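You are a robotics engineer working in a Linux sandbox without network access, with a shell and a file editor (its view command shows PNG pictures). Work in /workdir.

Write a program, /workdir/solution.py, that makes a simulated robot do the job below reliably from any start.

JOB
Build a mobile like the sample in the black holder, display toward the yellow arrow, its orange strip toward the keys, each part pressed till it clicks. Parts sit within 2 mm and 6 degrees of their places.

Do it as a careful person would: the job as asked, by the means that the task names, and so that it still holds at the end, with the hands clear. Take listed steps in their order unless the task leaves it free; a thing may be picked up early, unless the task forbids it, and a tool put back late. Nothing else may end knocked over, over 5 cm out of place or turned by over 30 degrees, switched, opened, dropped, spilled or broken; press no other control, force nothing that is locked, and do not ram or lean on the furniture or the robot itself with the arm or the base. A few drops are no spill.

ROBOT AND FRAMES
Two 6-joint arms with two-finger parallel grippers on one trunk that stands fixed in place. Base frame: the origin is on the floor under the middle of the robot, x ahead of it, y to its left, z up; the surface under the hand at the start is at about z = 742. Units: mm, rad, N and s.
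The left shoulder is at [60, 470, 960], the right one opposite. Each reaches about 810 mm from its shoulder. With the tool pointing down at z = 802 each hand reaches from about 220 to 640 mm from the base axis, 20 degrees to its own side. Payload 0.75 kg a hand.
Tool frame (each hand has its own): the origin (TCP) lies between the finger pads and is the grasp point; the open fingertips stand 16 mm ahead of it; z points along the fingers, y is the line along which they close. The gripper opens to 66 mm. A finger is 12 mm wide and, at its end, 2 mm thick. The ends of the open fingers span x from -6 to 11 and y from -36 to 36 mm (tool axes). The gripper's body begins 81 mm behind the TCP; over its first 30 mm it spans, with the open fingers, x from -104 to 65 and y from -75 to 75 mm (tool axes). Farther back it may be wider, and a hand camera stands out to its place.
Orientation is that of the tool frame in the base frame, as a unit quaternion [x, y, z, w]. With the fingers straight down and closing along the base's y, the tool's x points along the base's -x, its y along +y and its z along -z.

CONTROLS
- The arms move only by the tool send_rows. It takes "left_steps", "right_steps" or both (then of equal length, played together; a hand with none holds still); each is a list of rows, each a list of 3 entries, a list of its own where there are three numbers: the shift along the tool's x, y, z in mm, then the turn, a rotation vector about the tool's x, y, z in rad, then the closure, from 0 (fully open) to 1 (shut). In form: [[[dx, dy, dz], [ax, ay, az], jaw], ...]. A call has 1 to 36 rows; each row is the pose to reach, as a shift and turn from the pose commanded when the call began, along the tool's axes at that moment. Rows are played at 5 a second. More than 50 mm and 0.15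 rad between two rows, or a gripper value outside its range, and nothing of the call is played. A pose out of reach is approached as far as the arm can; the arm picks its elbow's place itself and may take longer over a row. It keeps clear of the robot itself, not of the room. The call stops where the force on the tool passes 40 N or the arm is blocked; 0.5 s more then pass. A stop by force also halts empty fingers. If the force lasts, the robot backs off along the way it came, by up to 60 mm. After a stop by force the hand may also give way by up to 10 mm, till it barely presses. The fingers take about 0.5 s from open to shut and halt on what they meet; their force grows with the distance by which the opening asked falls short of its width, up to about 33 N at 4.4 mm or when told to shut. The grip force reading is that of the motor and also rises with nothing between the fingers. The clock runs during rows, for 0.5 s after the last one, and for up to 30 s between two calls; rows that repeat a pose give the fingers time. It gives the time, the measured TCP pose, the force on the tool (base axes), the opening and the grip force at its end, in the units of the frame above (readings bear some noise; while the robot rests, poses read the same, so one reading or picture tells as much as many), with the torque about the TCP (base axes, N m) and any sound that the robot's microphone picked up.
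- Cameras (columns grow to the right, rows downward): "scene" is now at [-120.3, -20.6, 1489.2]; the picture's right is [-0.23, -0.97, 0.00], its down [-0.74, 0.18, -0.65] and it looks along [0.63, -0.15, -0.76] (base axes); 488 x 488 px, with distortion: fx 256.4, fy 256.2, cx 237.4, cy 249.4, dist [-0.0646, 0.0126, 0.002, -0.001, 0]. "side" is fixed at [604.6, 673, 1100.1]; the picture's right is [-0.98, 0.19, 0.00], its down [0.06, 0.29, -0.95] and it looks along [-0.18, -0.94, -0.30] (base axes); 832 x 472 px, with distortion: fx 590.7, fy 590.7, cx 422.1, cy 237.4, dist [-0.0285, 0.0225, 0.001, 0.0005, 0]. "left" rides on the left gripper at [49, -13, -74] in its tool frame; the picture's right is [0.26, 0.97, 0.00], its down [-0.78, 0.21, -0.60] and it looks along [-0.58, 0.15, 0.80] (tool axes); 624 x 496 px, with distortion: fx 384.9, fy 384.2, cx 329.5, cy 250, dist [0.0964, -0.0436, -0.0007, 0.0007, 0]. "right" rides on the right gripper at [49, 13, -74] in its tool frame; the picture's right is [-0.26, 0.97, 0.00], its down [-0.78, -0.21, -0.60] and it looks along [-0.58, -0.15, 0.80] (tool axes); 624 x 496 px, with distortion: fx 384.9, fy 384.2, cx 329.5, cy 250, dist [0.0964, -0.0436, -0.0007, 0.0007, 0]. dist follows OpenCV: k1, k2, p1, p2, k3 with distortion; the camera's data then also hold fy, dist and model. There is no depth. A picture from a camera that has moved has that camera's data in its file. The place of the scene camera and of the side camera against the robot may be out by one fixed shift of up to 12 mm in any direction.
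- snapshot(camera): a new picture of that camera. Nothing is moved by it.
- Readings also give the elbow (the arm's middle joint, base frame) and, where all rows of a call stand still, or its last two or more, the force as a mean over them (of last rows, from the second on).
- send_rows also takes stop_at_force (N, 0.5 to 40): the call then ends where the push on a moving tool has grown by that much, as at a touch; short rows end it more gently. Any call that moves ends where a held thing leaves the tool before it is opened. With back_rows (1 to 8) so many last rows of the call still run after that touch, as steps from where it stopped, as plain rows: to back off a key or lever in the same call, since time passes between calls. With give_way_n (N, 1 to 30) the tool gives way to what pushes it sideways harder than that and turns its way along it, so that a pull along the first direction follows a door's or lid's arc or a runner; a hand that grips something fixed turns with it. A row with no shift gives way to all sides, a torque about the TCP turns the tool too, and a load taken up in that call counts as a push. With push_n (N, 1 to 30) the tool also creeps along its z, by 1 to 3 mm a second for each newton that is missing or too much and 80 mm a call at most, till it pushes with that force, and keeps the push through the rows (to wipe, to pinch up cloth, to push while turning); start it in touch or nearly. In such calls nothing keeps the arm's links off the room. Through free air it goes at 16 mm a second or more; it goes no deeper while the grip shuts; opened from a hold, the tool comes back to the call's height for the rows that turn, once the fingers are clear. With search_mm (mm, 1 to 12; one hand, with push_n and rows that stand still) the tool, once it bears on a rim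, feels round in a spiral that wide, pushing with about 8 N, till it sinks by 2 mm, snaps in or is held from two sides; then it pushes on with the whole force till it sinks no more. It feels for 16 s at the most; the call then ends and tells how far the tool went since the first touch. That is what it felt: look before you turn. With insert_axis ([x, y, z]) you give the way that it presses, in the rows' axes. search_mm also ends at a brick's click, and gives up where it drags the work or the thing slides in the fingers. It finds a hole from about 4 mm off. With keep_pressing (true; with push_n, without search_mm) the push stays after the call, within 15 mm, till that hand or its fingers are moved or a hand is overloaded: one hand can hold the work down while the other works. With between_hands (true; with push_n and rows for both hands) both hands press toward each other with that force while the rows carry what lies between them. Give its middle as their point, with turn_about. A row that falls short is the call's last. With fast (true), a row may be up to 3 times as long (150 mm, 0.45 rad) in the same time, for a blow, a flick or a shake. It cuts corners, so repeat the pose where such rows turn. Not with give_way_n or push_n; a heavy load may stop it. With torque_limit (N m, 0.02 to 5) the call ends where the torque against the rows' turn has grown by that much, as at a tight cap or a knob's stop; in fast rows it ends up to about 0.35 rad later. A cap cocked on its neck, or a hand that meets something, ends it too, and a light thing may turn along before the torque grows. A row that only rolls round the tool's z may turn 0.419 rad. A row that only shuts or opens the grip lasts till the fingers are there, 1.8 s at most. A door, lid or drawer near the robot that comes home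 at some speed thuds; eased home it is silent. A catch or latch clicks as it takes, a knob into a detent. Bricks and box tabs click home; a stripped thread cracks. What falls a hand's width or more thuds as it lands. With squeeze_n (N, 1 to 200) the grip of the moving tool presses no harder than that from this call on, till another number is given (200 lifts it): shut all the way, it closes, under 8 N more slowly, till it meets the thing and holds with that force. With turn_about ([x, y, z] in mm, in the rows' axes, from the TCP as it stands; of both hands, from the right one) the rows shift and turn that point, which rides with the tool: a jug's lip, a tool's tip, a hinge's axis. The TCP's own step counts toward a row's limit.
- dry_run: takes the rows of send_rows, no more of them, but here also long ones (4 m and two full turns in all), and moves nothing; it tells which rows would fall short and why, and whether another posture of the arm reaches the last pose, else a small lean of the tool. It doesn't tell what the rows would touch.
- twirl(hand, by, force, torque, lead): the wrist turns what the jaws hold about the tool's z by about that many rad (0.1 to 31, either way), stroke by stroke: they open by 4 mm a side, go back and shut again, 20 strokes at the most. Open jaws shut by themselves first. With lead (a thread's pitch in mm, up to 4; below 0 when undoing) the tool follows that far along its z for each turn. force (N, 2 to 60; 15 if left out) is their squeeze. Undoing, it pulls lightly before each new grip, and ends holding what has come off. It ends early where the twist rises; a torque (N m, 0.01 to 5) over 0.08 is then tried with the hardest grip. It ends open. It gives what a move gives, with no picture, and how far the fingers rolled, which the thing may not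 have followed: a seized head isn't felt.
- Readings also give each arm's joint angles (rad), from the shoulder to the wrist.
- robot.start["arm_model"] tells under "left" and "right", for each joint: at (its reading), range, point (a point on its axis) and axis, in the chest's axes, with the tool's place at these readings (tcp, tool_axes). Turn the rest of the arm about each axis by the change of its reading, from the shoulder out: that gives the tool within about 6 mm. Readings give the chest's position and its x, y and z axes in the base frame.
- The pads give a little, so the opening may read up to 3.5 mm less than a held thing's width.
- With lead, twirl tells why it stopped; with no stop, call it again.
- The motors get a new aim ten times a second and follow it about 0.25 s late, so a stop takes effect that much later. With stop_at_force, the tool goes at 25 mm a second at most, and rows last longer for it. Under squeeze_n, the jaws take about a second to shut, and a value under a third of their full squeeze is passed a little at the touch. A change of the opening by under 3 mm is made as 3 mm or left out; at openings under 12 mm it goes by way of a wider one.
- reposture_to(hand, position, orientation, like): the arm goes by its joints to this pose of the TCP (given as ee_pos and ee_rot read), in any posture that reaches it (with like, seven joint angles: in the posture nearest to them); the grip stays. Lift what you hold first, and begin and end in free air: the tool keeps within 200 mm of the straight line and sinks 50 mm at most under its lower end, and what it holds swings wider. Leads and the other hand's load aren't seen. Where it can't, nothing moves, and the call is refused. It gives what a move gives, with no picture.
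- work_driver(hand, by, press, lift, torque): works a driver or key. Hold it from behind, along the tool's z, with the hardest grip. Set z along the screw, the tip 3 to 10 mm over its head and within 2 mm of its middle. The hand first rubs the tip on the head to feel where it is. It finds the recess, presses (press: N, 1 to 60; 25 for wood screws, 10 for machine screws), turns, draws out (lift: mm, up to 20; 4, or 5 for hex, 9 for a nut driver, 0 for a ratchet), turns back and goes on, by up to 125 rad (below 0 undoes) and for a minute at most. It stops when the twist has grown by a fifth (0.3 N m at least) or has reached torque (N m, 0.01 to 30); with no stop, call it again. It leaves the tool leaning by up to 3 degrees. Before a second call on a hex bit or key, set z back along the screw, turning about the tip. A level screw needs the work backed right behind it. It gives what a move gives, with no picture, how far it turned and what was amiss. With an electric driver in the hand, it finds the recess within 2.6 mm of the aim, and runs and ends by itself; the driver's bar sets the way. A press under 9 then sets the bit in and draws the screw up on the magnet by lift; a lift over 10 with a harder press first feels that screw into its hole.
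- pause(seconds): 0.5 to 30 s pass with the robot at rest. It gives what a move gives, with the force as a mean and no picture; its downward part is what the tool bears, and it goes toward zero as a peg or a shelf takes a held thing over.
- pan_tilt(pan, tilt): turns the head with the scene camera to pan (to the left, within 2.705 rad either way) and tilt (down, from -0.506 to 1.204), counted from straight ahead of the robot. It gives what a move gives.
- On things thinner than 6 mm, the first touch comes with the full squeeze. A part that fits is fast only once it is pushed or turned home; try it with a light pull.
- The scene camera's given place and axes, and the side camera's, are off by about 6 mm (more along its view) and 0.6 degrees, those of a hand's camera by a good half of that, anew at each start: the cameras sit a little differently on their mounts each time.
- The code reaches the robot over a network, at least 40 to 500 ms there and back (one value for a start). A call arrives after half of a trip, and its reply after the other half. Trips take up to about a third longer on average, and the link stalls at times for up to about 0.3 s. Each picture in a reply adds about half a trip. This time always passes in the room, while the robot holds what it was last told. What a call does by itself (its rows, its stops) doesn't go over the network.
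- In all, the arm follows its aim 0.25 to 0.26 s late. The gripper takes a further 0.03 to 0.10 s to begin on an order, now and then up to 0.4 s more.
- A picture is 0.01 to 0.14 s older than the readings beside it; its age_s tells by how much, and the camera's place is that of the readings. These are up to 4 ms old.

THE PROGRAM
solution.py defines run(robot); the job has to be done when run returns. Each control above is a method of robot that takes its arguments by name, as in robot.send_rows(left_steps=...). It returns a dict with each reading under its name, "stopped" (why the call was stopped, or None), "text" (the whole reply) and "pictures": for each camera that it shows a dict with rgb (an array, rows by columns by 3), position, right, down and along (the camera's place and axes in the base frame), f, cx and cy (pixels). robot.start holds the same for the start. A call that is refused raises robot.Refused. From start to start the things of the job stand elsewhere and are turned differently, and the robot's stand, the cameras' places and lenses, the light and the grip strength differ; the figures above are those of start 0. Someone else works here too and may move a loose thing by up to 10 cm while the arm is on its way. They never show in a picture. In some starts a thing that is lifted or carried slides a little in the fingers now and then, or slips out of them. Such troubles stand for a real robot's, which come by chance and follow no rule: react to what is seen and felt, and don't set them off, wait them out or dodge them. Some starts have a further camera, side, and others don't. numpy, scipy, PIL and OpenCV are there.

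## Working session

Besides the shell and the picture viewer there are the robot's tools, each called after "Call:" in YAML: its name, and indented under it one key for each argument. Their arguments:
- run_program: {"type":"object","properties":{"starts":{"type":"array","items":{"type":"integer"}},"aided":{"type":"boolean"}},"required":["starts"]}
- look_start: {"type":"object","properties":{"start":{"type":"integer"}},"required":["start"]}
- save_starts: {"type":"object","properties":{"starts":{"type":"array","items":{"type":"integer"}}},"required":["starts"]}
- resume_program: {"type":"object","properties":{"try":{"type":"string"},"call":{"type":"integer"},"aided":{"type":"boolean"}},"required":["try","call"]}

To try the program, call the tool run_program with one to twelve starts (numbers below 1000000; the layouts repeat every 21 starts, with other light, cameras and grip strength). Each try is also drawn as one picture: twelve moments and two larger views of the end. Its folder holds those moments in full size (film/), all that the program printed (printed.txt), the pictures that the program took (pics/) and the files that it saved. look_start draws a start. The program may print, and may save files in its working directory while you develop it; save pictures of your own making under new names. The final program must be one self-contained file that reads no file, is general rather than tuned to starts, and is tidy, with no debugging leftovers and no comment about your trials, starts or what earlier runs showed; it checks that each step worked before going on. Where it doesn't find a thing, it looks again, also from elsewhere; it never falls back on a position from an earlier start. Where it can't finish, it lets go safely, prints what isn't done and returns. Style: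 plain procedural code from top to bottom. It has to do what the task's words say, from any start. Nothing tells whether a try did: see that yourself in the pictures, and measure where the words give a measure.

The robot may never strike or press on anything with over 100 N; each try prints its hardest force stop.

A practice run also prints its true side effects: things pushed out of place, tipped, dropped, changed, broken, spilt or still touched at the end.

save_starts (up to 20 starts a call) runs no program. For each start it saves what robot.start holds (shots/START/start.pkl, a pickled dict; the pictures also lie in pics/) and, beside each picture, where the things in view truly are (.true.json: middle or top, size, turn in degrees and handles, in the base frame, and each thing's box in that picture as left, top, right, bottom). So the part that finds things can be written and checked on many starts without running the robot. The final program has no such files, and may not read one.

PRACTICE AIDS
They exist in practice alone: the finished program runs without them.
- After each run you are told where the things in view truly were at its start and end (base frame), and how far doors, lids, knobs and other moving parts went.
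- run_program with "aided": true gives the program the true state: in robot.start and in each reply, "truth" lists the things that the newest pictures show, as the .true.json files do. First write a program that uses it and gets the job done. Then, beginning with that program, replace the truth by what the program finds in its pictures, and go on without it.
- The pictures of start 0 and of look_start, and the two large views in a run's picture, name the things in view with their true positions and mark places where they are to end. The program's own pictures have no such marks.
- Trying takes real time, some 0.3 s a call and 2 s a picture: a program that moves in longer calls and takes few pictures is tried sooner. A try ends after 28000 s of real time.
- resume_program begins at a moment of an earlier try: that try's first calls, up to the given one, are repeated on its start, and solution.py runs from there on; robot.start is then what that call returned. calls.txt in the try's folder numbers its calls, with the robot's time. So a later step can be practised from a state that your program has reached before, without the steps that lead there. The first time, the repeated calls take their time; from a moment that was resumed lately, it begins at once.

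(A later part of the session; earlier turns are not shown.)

Call:
run_program:
  starts: [609,610,611,612,613,614,615,616,617,618,619,620]
  aided: false

```text
start 609: the program ran to its end; ended at 2103 s after 1143 calls; force stops 0; side effects: none; picture: runs/037_start609/film.png
truly, at the start (base frame, mm): keypad phone body middle [438.0, 146.0, 749.0], turned -51.0 degrees; small display middle [618.0, 91.0, 755.0], turned -74.0 degrees; call keycap middle [353.0, 1.0, 745.0], turned 52.0 degrees; end keycap middle [517.0, -417.0, 745.0], turned 163.0 degrees; one keycap middle [426.0, -372.0, 745.0], turned -48.0 degrees; two keycap middle [627.0, -231.0, 745.0], turned -168.0 degrees; three keycap middle [344.0, -256.0, 745.0], turned 147.0 degrees; four keycap middle [569.0, -333.0, 745.0], turned 0.0 degrees; five keycap middle [332.0, -296.0, 745.0], turned -147.0 degrees; six keycap middle [602.0, -158.0, 745.0], turned 93.0 degrees; seven keycap middle [482.0, -167.0, 745.0], turned -166.0 degrees; eight keycap middle [314.0, 50.0, 745.0], turned -2.0 degrees; nine keycap middle [420.0, -198.0, 745.0], turned 152.0 degrees; star keycap middle [570.0, -156.0, 745.0], turned 108.0 degrees; zero keycap middle [539.0, 98.0, 745.0], turned 138.0 degrees; hash keycap middle [297.0, -202.0, 745.0], turned -150.0 degrees
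truly, at the end (base frame, mm): keypad phone body middle [480.0, -30.0, 763.0], turned -90.0 degrees; small display middle [514.0, -30.0, 765.0], turned -89.0 degrees; call keycap middle [480.0, -13.0, 767.0], turned -90.0 degrees; end keycap middle [480.0, -46.0, 767.0], turned -90.0 degrees; one keycap middle [467.0, -13.0, 767.0], turned -89.0 degrees; two keycap middle [467.0, -30.0, 767.0], turned -90.0 degrees; three keycap middle [467.0, -46.0, 767.0], turned -90.0 degrees; four keycap middle [454.0, -13.0, 767.0], turned -89.0 degrees; five keycap middle [454.0, -30.0, 767.0], turned -89.0 degrees; six keycap middle [454.0, -46.0, 767.0], turned -90.0 degrees; seven keycap middle [441.0, -13.0, 767.0], turned -90.0 degrees; eight keycap middle [441.0, -30.0, 767.0], turned -89.0 degrees; nine keycap middle [441.0, -46.0, 767.0], turned -94.0 degrees; star keycap middle [428.0, -13.0, 767.0], turned -90.0 degrees; zero keycap middle [428.0, -30.0, 767.0], turned -90.0 degrees; hash keycap middle [428.0, -46.0, 767.0], turned -90.0 degrees

start 610: the program ran to its end; ended at 1750 s after 940 calls; force stops 0; side effects: none; picture: runs/037_start610/film.png
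truly, at the start (base frame, mm): keypad phone body middle [259.0, 42.0, 749.0], turned -46.0 degrees; small display middle [378.0, 123.0, 755.0], turned -49.0 degrees; call keycap middle [524.0, 82.0, 745.0], turned 21.0 degrees; end keycap middle [508.0, -164.0, 745.0], turned -119.0 degrees; one keycap middle [463.0, -103.0, 745.0], turned 51.0 degrees; two keycap middle [424.0, 176.0, 745.0], turned -74.0 degrees; three keycap middle [314.0, -71.0, 745.0], turned -105.0 degrees; four keycap middle [475.0, -198.0, 745.0], turned -163.0 degrees; five keycap middle [514.0, -239.0, 745.0], turned 59.0 degrees; six keycap middle [525.0, -15.0, 745.0], turned -125.0 degrees; seven keycap middle [510.0, -87.0, 745.0], turned -30.0 degrees; eight keycap middle [404.0, -102.0, 745.0], turned -97.0 degrees; nine keycap middle [357.0, 216.0, 745.0], turned -105.0 degrees; star keycap middle [364.0, -38.0, 745.0], turned 171.0 degrees; zero keycap middle [585.0, 46.0, 745.0], turned -102.0 degrees; hash keycap middle [469.0, 194.0, 745.0], turned 122.0 degrees
truly, at the end (base frame, mm): keypad phone body middle [431.0, 35.0, 763.0], turned -45.0 degrees; small display middle [455.0, 59.0, 765.0], turned -45.0 degrees; call keycap middle [419.0, 47.0, 767.0], turned -45.0 degrees; end keycap middle [443.0, 23.0, 767.0], turned -45.0 degrees; one keycap middle [410.0, 38.0, 767.0], turned -44.0 degrees; two keycap middle [422.0, 26.0, 767.0], turned -45.0 degrees; three keycap middle [434.0, 14.0, 767.0], turned -45.0 degrees; four keycap middle [401.0, 28.0, 767.0], turned -45.0 degrees; five keycap middle [413.0, 17.0, 767.0], turned -45.0 degrees; six keycap middle [425.0, 5.0, 767.0], turned -45.0 degrees; seven keycap middle [392.0, 19.0, 767.0], turned -45.0 degrees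; eight keycap middle [404.0, 7.0, 767.0], turned -45.0 degrees; nine keycap middle [415.0, -4.0, 767.0], turned -45.0 degrees; star keycap middle [383.0, 10.0, 767.0], turned -45.0 degrees; zero keycap middle [395.0, -2.0, 767.0], turned -44.0 degrees; hash keycap middle [406.0, -13.0, 767.0], turned -45.0 degrees
*: the fingers missed the *

start 611: the program ran to its end; ended at 1819 s after 855 calls; force stops 0; side effects: none; picture: runs/037_start611/film.png
truly, at the start (base frame, mm): keypad phone body middle [396.0, 87.0, 749.0], turned 107.0 degrees; small display middle [552.0, 79.0, 755.0], turned -72.0 degrees; call keycap middle [468.0, -235.0, 745.0], turned -73.0 degrees; end keycap middle [571.0, -256.0, 745.0], turned 4.0 degrees; one keycap middle [350.0, -59.0, 745.0], turned -15.0 degrees; two keycap middle [633.0, -151.0, 745.0], turned -79.0 degrees; three keycap middle [415.0, -285.0, 745.0], turned 102.0 degrees; four keycap middle [427.0, -188.0, 745.0], turned -31.0 degrees; five keycap middle [423.0, -396.0, 745.0], turned 180.0 degrees; six keycap middle [512.0, -289.0, 745.0], turned -154.0 degrees; seven keycap middle [479.0, -183.0, 745.0], turned 85.0 degrees; eight keycap middle [605.0, 44.0, 745.0], turned -59.0 degrees; nine keycap middle [391.0, -194.0, 745.0], turned 111.0 degrees; star keycap middle [334.0, -382.0, 745.0], turned -177.0 degrees; zero keycap middle [462.0, -113.0, 745.0], turned 45.0 degrees; hash keycap middle [304.0, -9.0, 745.0], turned -135.0 degrees
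truly, at the end (base frame, mm): keypad phone body middle [480.0, -30.0, 763.0], turned -90.0 degrees; small display middle [514.0, -30.0, 765.0], turned -90.0 degrees; call keycap middle [480.0, -14.0, 767.0], turned -91.0 degrees; end keycap middle [480.0, -47.0, 767.0], turned -90.0 degrees; one keycap middle [467.0, -14.0, 767.0], turned -90.0 degrees; two keycap middle [467.0, -30.0, 767.0], turned -90.0 degrees; three keycap middle [467.0, -47.0, 767.0], turned -90.0 degrees; four keycap middle [454.0, -14.0, 767.0], turned -90.0 degrees; five keycap middle [454.0, -30.0, 767.0], turned -91.0 degrees; six keycap middle [454.0, -47.0, 767.0], turned -91.0 degrees; seven keycap middle [441.0, -14.0, 767.0], turned -90.0 degrees; eight keycap middle [441.0, -30.0, 767.0], turned -89.0 degrees; nine keycap middle [441.0, -47.0, 767.0], turned -90.0 degrees; star keycap middle [428.0, -14.0, 767.0], turned -90.0 degrees; zero keycap middle [428.0, -30.0, 767.0], turned -90.0 degrees; hash keycap middle [428.0, -47.0, 767.0], turned -90.0 degrees
body: the body slipped out of the fingers
*: the * slipped out of the fingers

start 612: the program ran to its end; ended at 2002 s after 1086 calls; force stops 0; side effects: none; picture: runs/037_start612/film.png
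truly, at the start (base frame, mm): keypad phone body middle [273.0, 49.0, 749.0], turned -29.0 degrees; small display middle [429.0, 181.0, 755.0], turned -79.0 degrees; call keycap middle [415.0, -85.0, 745.0], turned -59.0 degrees; end keycap middle [325.0, -49.0, 745.0], turned -16.0 degrees; one keycap middle [539.0, 38.0, 745.0], turned 74.0 degrees; two keycap middle [296.0, -67.0, 745.0], turned -39.0 degrees; three keycap middle [559.0, -143.0, 745.0], turned 60.0 degrees; four keycap middle [540.0, -330.0, 745.0], turned 51.0 degrees; five keycap middle [607.0, -256.0, 745.0], turned -57.0 degrees; six keycap middle [588.0, 15.0, 745.0], turned -107.0 degrees; seven keycap middle [679.0, -134.0, 745.0], turned -9.0 degrees; eight keycap middle [389.0, -104.0, 745.0], turned -77.0 degrees; nine keycap middle [465.0, -225.0, 745.0], turned 127.0 degrees; star keycap middle [535.0, -240.0, 745.0], turned 44.0 degrees; zero keycap middle [515.0, -67.0, 745.0], turned -102.0 degrees; hash keycap middle [520.0, -151.0, 745.0], turned -29.0 degrees
truly, at the end (base frame, mm): keypad phone body middle [431.0, 35.0, 763.0], turned -45.0 degrees; small display middle [455.0, 59.0, 765.0], turned -45.0 degrees; call keycap middle [420.0, 47.0, 767.0], turned -46.0 degrees; end keycap middle [443.0, 23.0, 767.0], turned -45.0 degrees; one keycap middle [410.0, 38.0, 767.0], turned -45.0 degrees; two keycap middle [422.0, 26.0, 767.0], turned -44.0 degrees; three keycap middle [434.0, 14.0, 767.0], turned -45.0 degrees; four keycap middle [401.0, 28.0, 767.0], turned -44.0 degrees; five keycap middle [413.0, 17.0, 767.0], turned -46.0 degrees; six keycap middle [425.0, 5.0, 767.0], turned -45.0 degrees; seven keycap middle [392.0, 19.0, 767.0], turned -45.0 degrees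; eight keycap middle [404.0, 8.0, 767.0], turned -46.0 degrees; nine keycap middle [415.0, -4.0, 767.0], turned -46.0 degrees; star keycap middle [383.0, 10.0, 767.0], turned -45.0 degrees; zero keycap middle [394.0, -2.0, 767.0], turned -44.0 degrees; hash keycap middle [406.0, -13.0, 767.0], turned -46.0 degrees

start 613: the program ran to its end; ended at 1725 s after 968 calls; force stops 0; side effects: none; picture: runs/037_start613/film.png
truly, at the start (base frame, mm): keypad phone body middle [269.0, 134.0, 749.0], turned -43.0 degrees; small display middle [371.0, 256.0, 755.0], turned -51.0 degrees; call keycap middle [572.0, 116.0, 745.0], turned -113.0 degrees; end keycap middle [501.0, 68.0, 745.0], turned 15.0 degrees; one keycap middle [622.0, -193.0, 745.0], turned -37.0 degrees; two keycap middle [653.0, 175.0, 745.0], turned -36.0 degrees; three keycap middle [426.0, -56.0, 745.0], turned 174.0 degrees; four keycap middle [540.0, -187.0, 745.0], turned 99.0 degrees; five keycap middle [358.0, -41.0, 745.0], turned 69.0 degrees; six keycap middle [477.0, -82.0, 745.0], turned -49.0 degrees; seven keycap middle [469.0, -29.0, 745.0], turned 45.0 degrees; eight keycap middle [632.0, 30.0, 745.0], turned -42.0 degrees; nine keycap middle [457.0, 247.0, 745.0], turned -100.0 degrees; star keycap middle [613.0, -62.0, 745.0], turned -153.0 degrees; zero keycap middle [323.0, 25.0, 745.0], turned 97.0 degrees; hash keycap middle [454.0, -180.0, 745.0], turned -31.0 degrees
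truly, at the end (base frame, mm): keypad phone body middle [431.0, 106.0, 763.0], turned -45.0 degrees; small display middle [455.0, 130.0, 765.0], turned -44.0 degrees; call keycap middle [420.0, 118.0, 767.0], turned -45.0 degrees; end keycap middle [443.0, 94.0, 767.0], turned -46.0 degrees; one keycap middle [410.0, 108.0, 767.0], turned -45.0 degrees; two keycap middle [422.0, 97.0, 767.0], turned -45.0 degrees; three keycap middle [434.0, 85.0, 767.0], turned -45.0 degrees; four keycap middle [401.0, 99.0, 767.0], turned -45.0 degrees; five keycap middle [413.0, 87.0, 767.0], turned -45.0 degrees; six keycap middle [425.0, 76.0, 767.0], turned -45.0 degrees; seven keycap middle [392.0, 90.0, 767.0], turned -46.0 degrees; eight keycap middle [404.0, 78.0, 767.0], turned -45.0 degrees; nine keycap middle [416.0, 67.0, 767.0], turned -45.0 degrees; star keycap middle [383.0, 81.0, 767.0], turned -45.0 degrees; zero keycap middle [395.0, 69.0, 767.0], turned -45.0 degrees; hash keycap middle [406.0, 57.0, 767.0], turned -45.0 degrees

start 614: the program ran to its end; ended at 128 s after 43 calls; force stops 0; side effects: none; picture: runs/037_start614/film.png
truly, at the start (base frame, mm): keypad phone body middle [421.0, 103.0, 749.0], turned -80.0 degrees; small display middle [634.0, 69.0, 755.0], turned -87.0 degrees; call keycap middle [440.0, -361.0, 745.0], turned 55.0 degrees; end keycap middle [594.0, -162.0, 745.0], turned -140.0 degrees; one keycap middle [548.0, -413.0, 745.0], turned -82.0 degrees; two keycap middle [343.0, -188.0, 745.0], turned -95.0 degrees; three keycap middle [542.0, -99.0, 745.0], turned -21.0 degrees; four keycap middle [386.0, -119.0, 745.0], turned -105.0 degrees; five keycap middle [528.0, -251.0, 745.0], turned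 -38.0 degrees; six keycap middle [593.0, -226.0, 745.0], turned -142.0 degrees; seven keycap middle [324.0, -152.0, 745.0], turned 34.0 degrees; eight keycap middle [612.0, -91.0, 745.0], turned 150.0 degrees; nine keycap middle [348.0, 12.0, 745.0], turned -21.0 degrees; star keycap middle [464.0, -238.0, 745.0], turned 100.0 degrees; zero keycap middle [553.0, 69.0, 745.0], turned -143.0 degrees; hash keycap middle [458.0, -113.0, 745.0], turned 125.0 degrees
truly, at the end (base frame, mm): keypad phone body middle [421.0, 103.0, 749.0], turned -80.0 degrees; small display middle [634.0, 69.0, 755.0], turned -87.0 degrees; call keycap middle [440.0, -361.0, 745.0], turned 55.0 degrees; end keycap middle [594.0, -162.0, 745.0], turned -140.0 degrees; one keycap middle [548.0, -413.0, 745.0], turned -82.0 degrees; two keycap middle [343.0, -188.0, 745.0], turned -95.0 degrees; three keycap middle [542.0, -99.0, 745.0], turned -21.0 degrees; four keycap middle [386.0, -119.0, 745.0], turned -105.0 degrees; five keycap middle [528.0, -251.0, 745.0], turned -38.0 degrees; six keycap middle [593.0, -226.0, 745.0], turned -142.0 degrees; seven keycap middle [324.0, -152.0, 745.0], turned 34.0 degrees; eight keycap middle [612.0, -91.0, 745.0], turned 150.0 degrees; nine keycap middle [348.0, 12.0, 745.0], turned -21.0 degrees; star keycap middle [464.0, -238.0, 745.0], turned 100.0 degrees; zero keycap middle [553.0, 69.0, 745.0], turned -143.0 degrees; hash keycap middle [458.0, -113.0, 745.0], turned 125.0 degrees
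Stopped: the right camera did not see enough to calibrate its arm. Not fitted: body, display, call, end, 1, 2, 3, 4, 5, 6, 7, 8, 9, *, 0, #, cover

start 615: the program ran to its end; ended at 1966 s after 1011 calls; force stops 0; side effects: none; picture: runs/037_start615/film.png
truly, at the start (base frame, mm): keypad phone body middle [368.0, 104.0, 749.0], turned -89.0 degrees; small display middle [525.0, 101.0, 755.0], turned -96.0 degrees; call keycap middle [565.0, -113.0, 745.0], turned 112.0 degrees; end keycap middle [303.0, -18.0, 745.0], turned -9.0 degrees; one keycap middle [382.0, -385.0, 745.0], turned 55.0 degrees; two keycap middle [419.0, -255.0, 745.0], turned 48.0 degrees; three keycap middle [325.0, -228.0, 745.0], turned 166.0 degrees; four keycap middle [369.0, -315.0, 745.0], turned 25.0 degrees; five keycap middle [604.0, -124.0, 745.0], turned -140.0 degrees; six keycap middle [466.0, -207.0, 745.0], turned 30.0 degrees; seven keycap middle [504.0, -166.0, 745.0], turned -150.0 degrees; eight keycap middle [522.0, -300.0, 745.0], turned -128.0 degrees; nine keycap middle [340.0, -38.0, 745.0], turned -81.0 degrees; star keycap middle [641.0, -324.0, 745.0], turned 1.0 degrees; zero keycap middle [404.0, -115.0, 745.0], turned -48.0 degrees; hash keycap middle [302.0, -160.0, 745.0], turned 56.0 degrees
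truly, at the end (base frame, mm): keypad phone body middle [480.0, -30.0, 763.0], turned -90.0 degrees; small display middle [514.0, -30.0, 765.0], turned -90.0 degrees; call keycap middle [480.0, -13.0, 767.0], turned -91.0 degrees; end keycap middle [480.0, -47.0, 767.0], turned -91.0 degrees; one keycap middle [467.0, -13.0, 767.0], turned -89.0 degrees; two keycap middle [467.0, -30.0, 767.0], turned -90.0 degrees; three keycap middle [467.0, -47.0, 767.0], turned -87.0 degrees; four keycap middle [454.0, -13.0, 767.0], turned -90.0 degrees; five keycap middle [454.0, -30.0, 767.0], turned -89.0 degrees; six keycap middle [454.0, -47.0, 767.0], turned -91.0 degrees; seven keycap middle [441.0, -13.0, 767.0], turned -90.0 degrees; eight keycap middle [441.0, -30.0, 767.0], turned -90.0 degrees; nine keycap middle [441.0, -47.0, 767.0], turned -89.0 degrees; star keycap middle [428.0, -13.0, 767.0], turned -90.0 degrees; zero keycap middle [428.0, -30.0, 767.0], turned -89.0 degrees; hash keycap middle [428.0, -47.0, 767.0], turned -90.0 degrees

start 616: the program ran to its end; ended at 1736 s after 930 calls; force stops 1, the hardest at 40 N; side effects: none; picture: runs/037_start616/film.png
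truly, at the start (base frame, mm): keypad phone body middle [376.0, 62.0, 749.0], turned -80.0 degrees; small display middle [560.0, 117.0, 755.0], turned -108.0 degrees; call keycap middle [484.0, -251.0, 745.0], turned -127.0 degrees; end keycap middle [527.0, -288.0, 745.0], turned -68.0 degrees; one keycap middle [580.0, -424.0, 745.0], turned 33.0 degrees; two keycap middle [549.0, -240.0, 745.0], turned -85.0 degrees; three keycap middle [297.0, -28.0, 745.0], turned 152.0 degrees; four keycap middle [411.0, -114.0, 745.0], turned -160.0 degrees; five keycap middle [351.0, -185.0, 745.0], turned 15.0 degrees; six keycap middle [480.0, -126.0, 745.0], turned -73.0 degrees; seven keycap middle [392.0, -152.0, 745.0], turned 97.0 degrees; eight keycap middle [487.0, -340.0, 745.0], turned 46.0 degrees; nine keycap middle [407.0, -262.0, 745.0], turned -76.0 degrees; star keycap middle [364.0, -62.0, 745.0], turned 17.0 degrees; hash keycap middle [579.0, -166.0, 745.0], turned -146.0 degrees; red front cover middle [410.0, 221.0, 745.0], turned -96.0 degrees
truly, at the end (base frame, mm): keypad phone body middle [480.0, -30.0, 763.0], turned -90.0 degrees; small display middle [514.0, -30.0, 765.0], turned -89.0 degrees; call keycap middle [480.0, -14.0, 767.0], turned -90.0 degrees; end keycap middle [480.0, -47.0, 767.0], turned -90.0 degrees; one keycap middle [467.0, -14.0, 767.0], turned -90.0 degrees; two keycap middle [467.0, -30.0, 767.0], turned -91.0 degrees; three keycap middle [467.0, -47.0, 767.0], turned -90.0 degrees; four keycap middle [454.0, -14.0, 767.0], turned -90.0 degrees; five keycap middle [454.0, -30.0, 767.0], turned -90.0 degrees; six keycap middle [454.0, -47.0, 767.0], turned -90.0 degrees; seven keycap middle [441.0, -14.0, 767.0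], turned -90.0 degrees; eight keycap middle [441.0, -30.0, 767.0], turned -90.0 degrees; nine keycap middle [441.0, -47.0, 767.0], turned -91.0 degrees; star keycap middle [428.0, -14.0, 767.0], turned -90.0 degrees; zero keycap middle [428.0, -30.0, 767.0], turned -90.0 degrees; hash keycap middle [428.0, -47.0, 767.0], turned -90.0 degrees
call: the right arm was stopped: stopped in row 2 (right hand): the force on the tool passed its limit at 40 N (the readings are from after the stop); the commanded pose is now the measured one

start 617: the program ran to its end; ended at 2072 s after 1072 calls; force stops 0; side effects: none; picture: runs/037_start617/film.png
truly, at the start (base frame, mm): keypad phone body middle [379.0, 112.0, 749.0], turned -108.0 degrees; small display middle [531.0, 151.0, 755.0], turned -128.0 degrees; call keycap middle [594.0, -77.0, 745.0], turned 148.0 degrees; end keycap middle [324.0, -239.0, 745.0], turned -169.0 degrees; one keycap middle [432.0, -117.0, 745.0], turned 13.0 degrees; two keycap middle [442.0, -385.0, 745.0], turned -173.0 degrees; three keycap middle [314.0, -270.0, 745.0], turned -100.0 degrees; four keycap middle [351.0, -86.0, 745.0], turned 65.0 degrees; five keycap middle [363.0, -182.0, 745.0], turned -169.0 degrees; six keycap middle [396.0, -321.0, 745.0], turned 69.0 degrees; seven keycap middle [494.0, -167.0, 745.0], turned -143.0 degrees; eight keycap middle [479.0, -206.0, 745.0], turned 76.0 degrees; nine keycap middle [475.0, -416.0, 745.0], turned -117.0 degrees; star keycap middle [335.0, -37.0, 745.0], turned 63.0 degrees; zero keycap middle [346.0, -397.0, 745.0], turned 107.0 degrees; hash keycap middle [297.0, -162.0, 745.0], turned 124.0 degrees
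truly, at the end (base frame, mm): keypad phone body middle [480.0, -30.0, 763.0], turned -90.0 degrees; small display middle [514.0, -30.0, 765.0], turned -89.0 degrees; call keycap middle [480.0, -13.0, 767.0], turned -90.0 degrees; end keycap middle [480.0, -47.0, 767.0], turned -90.0 degrees; one keycap middle [467.0, -14.0, 767.0], turned -90.0 degrees; two keycap middle [467.0, -30.0, 767.0], turned -90.0 degrees; three keycap middle [467.0, -47.0, 767.0], turned -90.0 degrees; four keycap middle [454.0, -14.0, 767.0], turned -91.0 degrees; five keycap middle [454.0, -30.0, 767.0], turned -90.0 degrees; six keycap middle [454.0, -47.0, 767.0], turned -89.0 degrees; seven keycap middle [441.0, -14.0, 767.0], turned -89.0 degrees; eight keycap middle [441.0, -30.0, 767.0], turned -91.0 degrees; nine keycap middle [441.0, -47.0, 767.0], turned -90.0 degrees; star keycap middle [428.0, -14.0, 767.0], turned -90.0 degrees; zero keycap middle [428.0, -30.0, 767.0], turned -90.0 degrees; hash keycap middle [428.0, -47.0, 767.0], turned -90.0 degrees
display: the display slipped out of the fingers

start 618: the program ran to its end; ended at 1789 s after 923 calls; force stops 1, the hardest at 40 N; side effects: none; picture: runs/037_start618/film.png
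truly, at the start (base frame, mm): keypad phone body middle [372.0, 112.0, 749.0], turned -86.0 degrees; small display middle [530.0, 147.0, 755.0], turned -81.0 degrees; call keycap middle [486.0, -125.0, 745.0], turned 3.0 degrees; end keycap middle [522.0, -209.0, 745.0], turned -36.0 degrees; one keycap middle [518.0, -137.0, 745.0], turned 145.0 degrees; two keycap middle [569.0, 38.0, 745.0], turned 118.0 degrees; three keycap middle [419.0, 45.0, 745.0], turned -45.0 degrees; four keycap middle [353.0, -231.0, 745.0], turned -118.0 degrees; five keycap middle [538.0, -315.0, 745.0], turned 63.0 degrees; six keycap middle [611.0, -334.0, 745.0], turned -64.0 degrees; seven keycap middle [365.0, -49.0, 745.0], turned 115.0 degrees; eight keycap middle [581.0, -68.0, 745.0], turned 66.0 degrees; nine keycap middle [424.0, -228.0, 745.0], turned -130.0 degrees; star keycap middle [575.0, -193.0, 745.0], turned 172.0 degrees; zero keycap middle [481.0, -246.0, 745.0], turned -104.0 degrees; hash keycap middle [363.0, 38.0, 745.0], turned 5.0 degrees
truly, at the end (base frame, mm): keypad phone body middle [480.0, -30.0, 763.0], turned -90.0 degrees; small display middle [514.0, -30.0, 765.0], turned -90.0 degrees; call keycap middle [480.0, -13.0, 767.0], turned -90.0 degrees; end keycap middle [480.0, -47.0, 767.0], turned -90.0 degrees; one keycap middle [467.0, -13.0, 767.0], turned -90.0 degrees; two keycap middle [467.0, -30.0, 767.0], turned -91.0 degrees; three keycap middle [467.0, -47.0, 767.0], turned -90.0 degrees; four keycap middle [454.0, -13.0, 767.0], turned -90.0 degrees; five keycap middle [454.0, -30.0, 767.0], turned -90.0 degrees; six keycap middle [454.0, -47.0, 767.0], turned -90.0 degrees; seven keycap middle [441.0, -13.0, 767.0], turned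 -90.0 degrees; eight keycap middle [441.0, -30.0, 767.0], turned -90.0 degrees; nine keycap middle [441.0, -47.0, 767.0], turned -90.0 degrees; star keycap middle [428.0, -13.0, 767.0], turned -90.0 degrees; zero keycap middle [428.0, -30.0, 767.0], turned -90.0 degrees; hash keycap middle [428.0, -47.0, 767.0], turned -90.0 degrees
2: the left arm was stopped: stopped in row 1 (left hand): the force on the tool passed its limit at 40 N (the readings are from after the stop); the commanded pose is now the measured one

start 619: the program ran to its end; ended at 1723 s after 1025 calls; force stops 0; side effects: none; picture: runs/037_start619/film.png
truly, at the start (base frame, mm): keypad phone body middle [364.0, 93.0, 749.0], turned -83.0 degrees; small display middle [471.0, 94.0, 755.0], turned -93.0 degrees; call keycap middle [297.0, 9.0, 745.0], turned -46.0 degrees; end keycap middle [587.0, -251.0, 745.0], turned 167.0 degrees; one keycap middle [431.0, -150.0, 745.0], turned 158.0 degrees; two keycap middle [536.0, -137.0, 745.0], turned 81.0 degrees; three keycap middle [406.0, -111.0, 745.0], turned 51.0 degrees; four keycap middle [461.0, -326.0, 745.0], turned -179.0 degrees; five keycap middle [372.0, -291.0, 745.0], turned -10.0 degrees; six keycap middle [420.0, -356.0, 745.0], turned 50.0 degrees; seven keycap middle [342.0, -132.0, 745.0], turned 122.0 degrees; eight keycap middle [466.0, -104.0, 745.0], turned 23.0 degrees; nine keycap middle [467.0, -154.0, 745.0], turned -147.0 degrees; star keycap middle [477.0, -270.0, 745.0], turned 90.0 degrees; zero keycap middle [332.0, -89.0, 745.0], turned -58.0 degrees; hash keycap middle [591.0, -128.0, 745.0], turned 161.0 degrees
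truly, at the end (base frame, mm): keypad phone body middle [480.0, -30.0, 763.0], turned -90.0 degrees; small display middle [514.0, -30.0, 765.0], turned -90.0 degrees; call keycap middle [480.0, -13.0, 767.0], turned -90.0 degrees; end keycap middle [480.0, -46.0, 767.0], turned -90.0 degrees; one keycap middle [467.0, -13.0, 767.0], turned -90.0 degrees; two keycap middle [467.0, -30.0, 767.0], turned -90.0 degrees; three keycap middle [467.0, -46.0, 767.0], turned -90.0 degrees; four keycap middle [454.0, -13.0, 767.0], turned -90.0 degrees; five keycap middle [454.0, -30.0, 767.0], turned -90.0 degrees; six keycap middle [454.0, -46.0, 767.0], turned -92.0 degrees; seven keycap middle [441.0, -13.0, 767.0], turned -91.0 degrees; eight keycap middle [441.0, -30.0, 767.0], turned -90.0 degrees; nine keycap middle [441.0, -46.0, 767.0], turned -88.0 degrees; star keycap middle [428.0, -13.0, 767.0], turned -89.0 degrees; zero keycap middle [428.0, -30.0, 767.0], turned -90.0 degrees; hash keycap middle [428.0, -46.0, 767.0], turned -90.0 degrees
end: the end slipped out of the fingers

start 620: the program ran to its end; ended at 2021 s after 1101 calls; force stops 0; side effects: none; picture: runs/037_start620/film.png
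truly, at the start (base frame, mm): keypad phone body middle [430.0, 91.0, 749.0], turned 74.0 degrees; small display middle [551.0, 118.0, 755.0], turned -67.0 degrees; call keycap middle [447.0, -106.0, 745.0], turned 61.0 degrees; end keycap middle [410.0, -134.0, 745.0], turned -49.0 degrees; one keycap middle [460.0, -291.0, 745.0], turned -178.0 degrees; two keycap middle [584.0, -299.0, 745.0], turned -27.0 degrees; three keycap middle [619.0, 83.0, 745.0], turned 60.0 degrees; four keycap middle [506.0, -107.0, 745.0], turned 118.0 degrees; five keycap middle [381.0, -250.0, 745.0], turned 62.0 degrees; six keycap middle [641.0, -272.0, 745.0], turned 77.0 degrees; seven keycap middle [584.0, -121.0, 745.0], turned -24.0 degrees; eight keycap middle [417.0, -174.0, 745.0], turned 127.0 degrees; nine keycap middle [324.0, 51.0, 745.0], turned -126.0 degrees; star keycap middle [565.0, -171.0, 745.0], turned -179.0 degrees; zero keycap middle [349.0, -298.0, 745.0], turned 79.0 degrees; hash keycap middle [413.0, -258.0, 745.0], turned -59.0 degrees
truly, at the end (base frame, mm): keypad phone body middle [480.0, -30.0, 763.0], turned -90.0 degrees; small display middle [514.0, -30.0, 765.0], turned -90.0 degrees; call keycap middle [480.0, -14.0, 767.0], turned -90.0 degrees; end keycap middle [480.0, -47.0, 767.0], turned -90.0 degrees; one keycap middle [467.0, -14.0, 767.0], turned -89.0 degrees; two keycap middle [467.0, -30.0, 767.0], turned -90.0 degrees; three keycap middle [467.0, -47.0, 767.0], turned -89.0 degrees; four keycap middle [454.0, -14.0, 767.0], turned -90.0 degrees; five keycap middle [454.0, -30.0, 767.0], turned -92.0 degrees; six keycap middle [454.0, -47.0, 767.0], turned -91.0 degrees; seven keycap middle [441.0, -14.0, 767.0], turned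 -89.0 degrees; eight keycap middle [441.0, -30.0, 767.0], turned -90.0 degrees; nine keycap middle [441.0, -47.0, 767.0], turned -90.0 degrees; star keycap middle [428.0, -14.0, 767.0], turned -90.0 degrees; zero keycap middle [428.0, -30.0, 767.0], turned -91.0 degrees; hash keycap middle [428.0, -47.0, 767.0], turned -90.0 degrees
body: the body slipped out of the fingers
```

```bash
cd /workdir; cat t76.py; ls runs/037_start614 runs/037_start614/pics; cat runs/037_start614/calls.txt | cut -c1-200
```

```text
# last hand pictures of runs, cropped round the red cover
import sys,glob,cv2,numpy as np,os
ims=[]
for d in sorted(glob.glob(f'runs/{sys.argv[1]}_*')):
    f=max((f for f in glob.glob(d+'/pics/*.png') if f.endswith(('left.png','right.png'))),key=lambda f:int(os.path.basename(f).split('_')[0]))
    im=cv2.imread(f); x=im.astype(float)+5; m=((x[...,2]>1.4*x[...,1])&(x[...,0]>0.9*x[...,1])).astype(np.uint8)
    m=cv2.morphologyEx(m,cv2.MORPH_CLOSE,np.ones((25,25))); n,l,st,c=cv2.connectedComponentsWithStats(m)
    k=min(range(1,n),key=lambda i:np.hypot(*(c[i]-(330,170)))-np.sqrt(st[i,4]))
    im=cv2.resize(cv2.getRectSubPix(im,(250,250),tuple(c[k])),(450,450),interpolation=cv2.INTER_CUBIC); im=(255*(im/255)**0.8).astype(np.uint8)
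    cv2.putText(im,d[5:]+' '+os.path.basename(f),(5,18),0,0.55,(0,255,255),2); ims.append(im)
ims+=[0*ims[0]]*(-len(ims)%4)
cv2.imwrite('tmp/a.png',np.vstack([np.hstack(ims[i:i+4]) for i in range(0,len(ims),4)]))
runs/037_start614:
calls.txt
film
film.png
pics
printed.txt
solution.py

runs/037_start614/pics:
000_left.json
000_left.png
000_right.json
000_right.png
000_scene.json
000_scene.png
000_side.json
000_side.png
007_left.json
007_left.png
010_left.json
010_left.png
017_left.json
017_left.png
020_left.json
020_left.png
023_left.json
023_left.png
033_right.json
033_right.png
036_right.json
036_right.png
038_right.json
038_right.png
041_right.json
041_right.png
043_right.json
043_right.png
050_right.json
050_right.png
053_right.json
053_right.png
057_right.json
057_right.png
1 0.9 s reposture_to
2 1.9 s reposture_to
3 4.7 s send_rows
4 7.9 s send_rows
5 10.9 s send_rows
6 11.2 s snapshot
7 17.9 s send_rows
8 18.2 s snapshot
9 26.1 s send_rows
10 30.7 s send_rows
11 35.3 s send_rows
12 39.9 s send_rows
13 40.2 s snapshot
14 44.8 s send_rows
15 45.1 s snapshot
16 49.9 s send_rows
17 50.2 s snapshot
18 55.5 s send_rows
19 59.2 s send_rows
20 63.0 s send_rows
21 66.9 s send_rows
22 70.7 s send_rows
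23 74.5 s send_rows
24 74.8 s snapshot
25 78.6 s send_rows
26 78.9 s snapshot
27 82.6 s send_rows
28 82.9 s snapshot
29 86.3 s send_rows
30 86.6 s snapshot
31 90.2 s send_rows
32 90.4 s snapshot
33 95.5 s send_rows
34 99.4 s send_rows
35 103.2 s send_rows
36 107.0 s send_rows
37 107.2 s snapshot
38 111.5 s send_rows
39 111.8 s snapshot
40 118.3 s send_rows
41 122.2 s send_rows
42 122.5 s snapshot
43 127.6 s send_rows
```

```bash
cd /workdir && python t76.py 037
```

```text
(no output)
```

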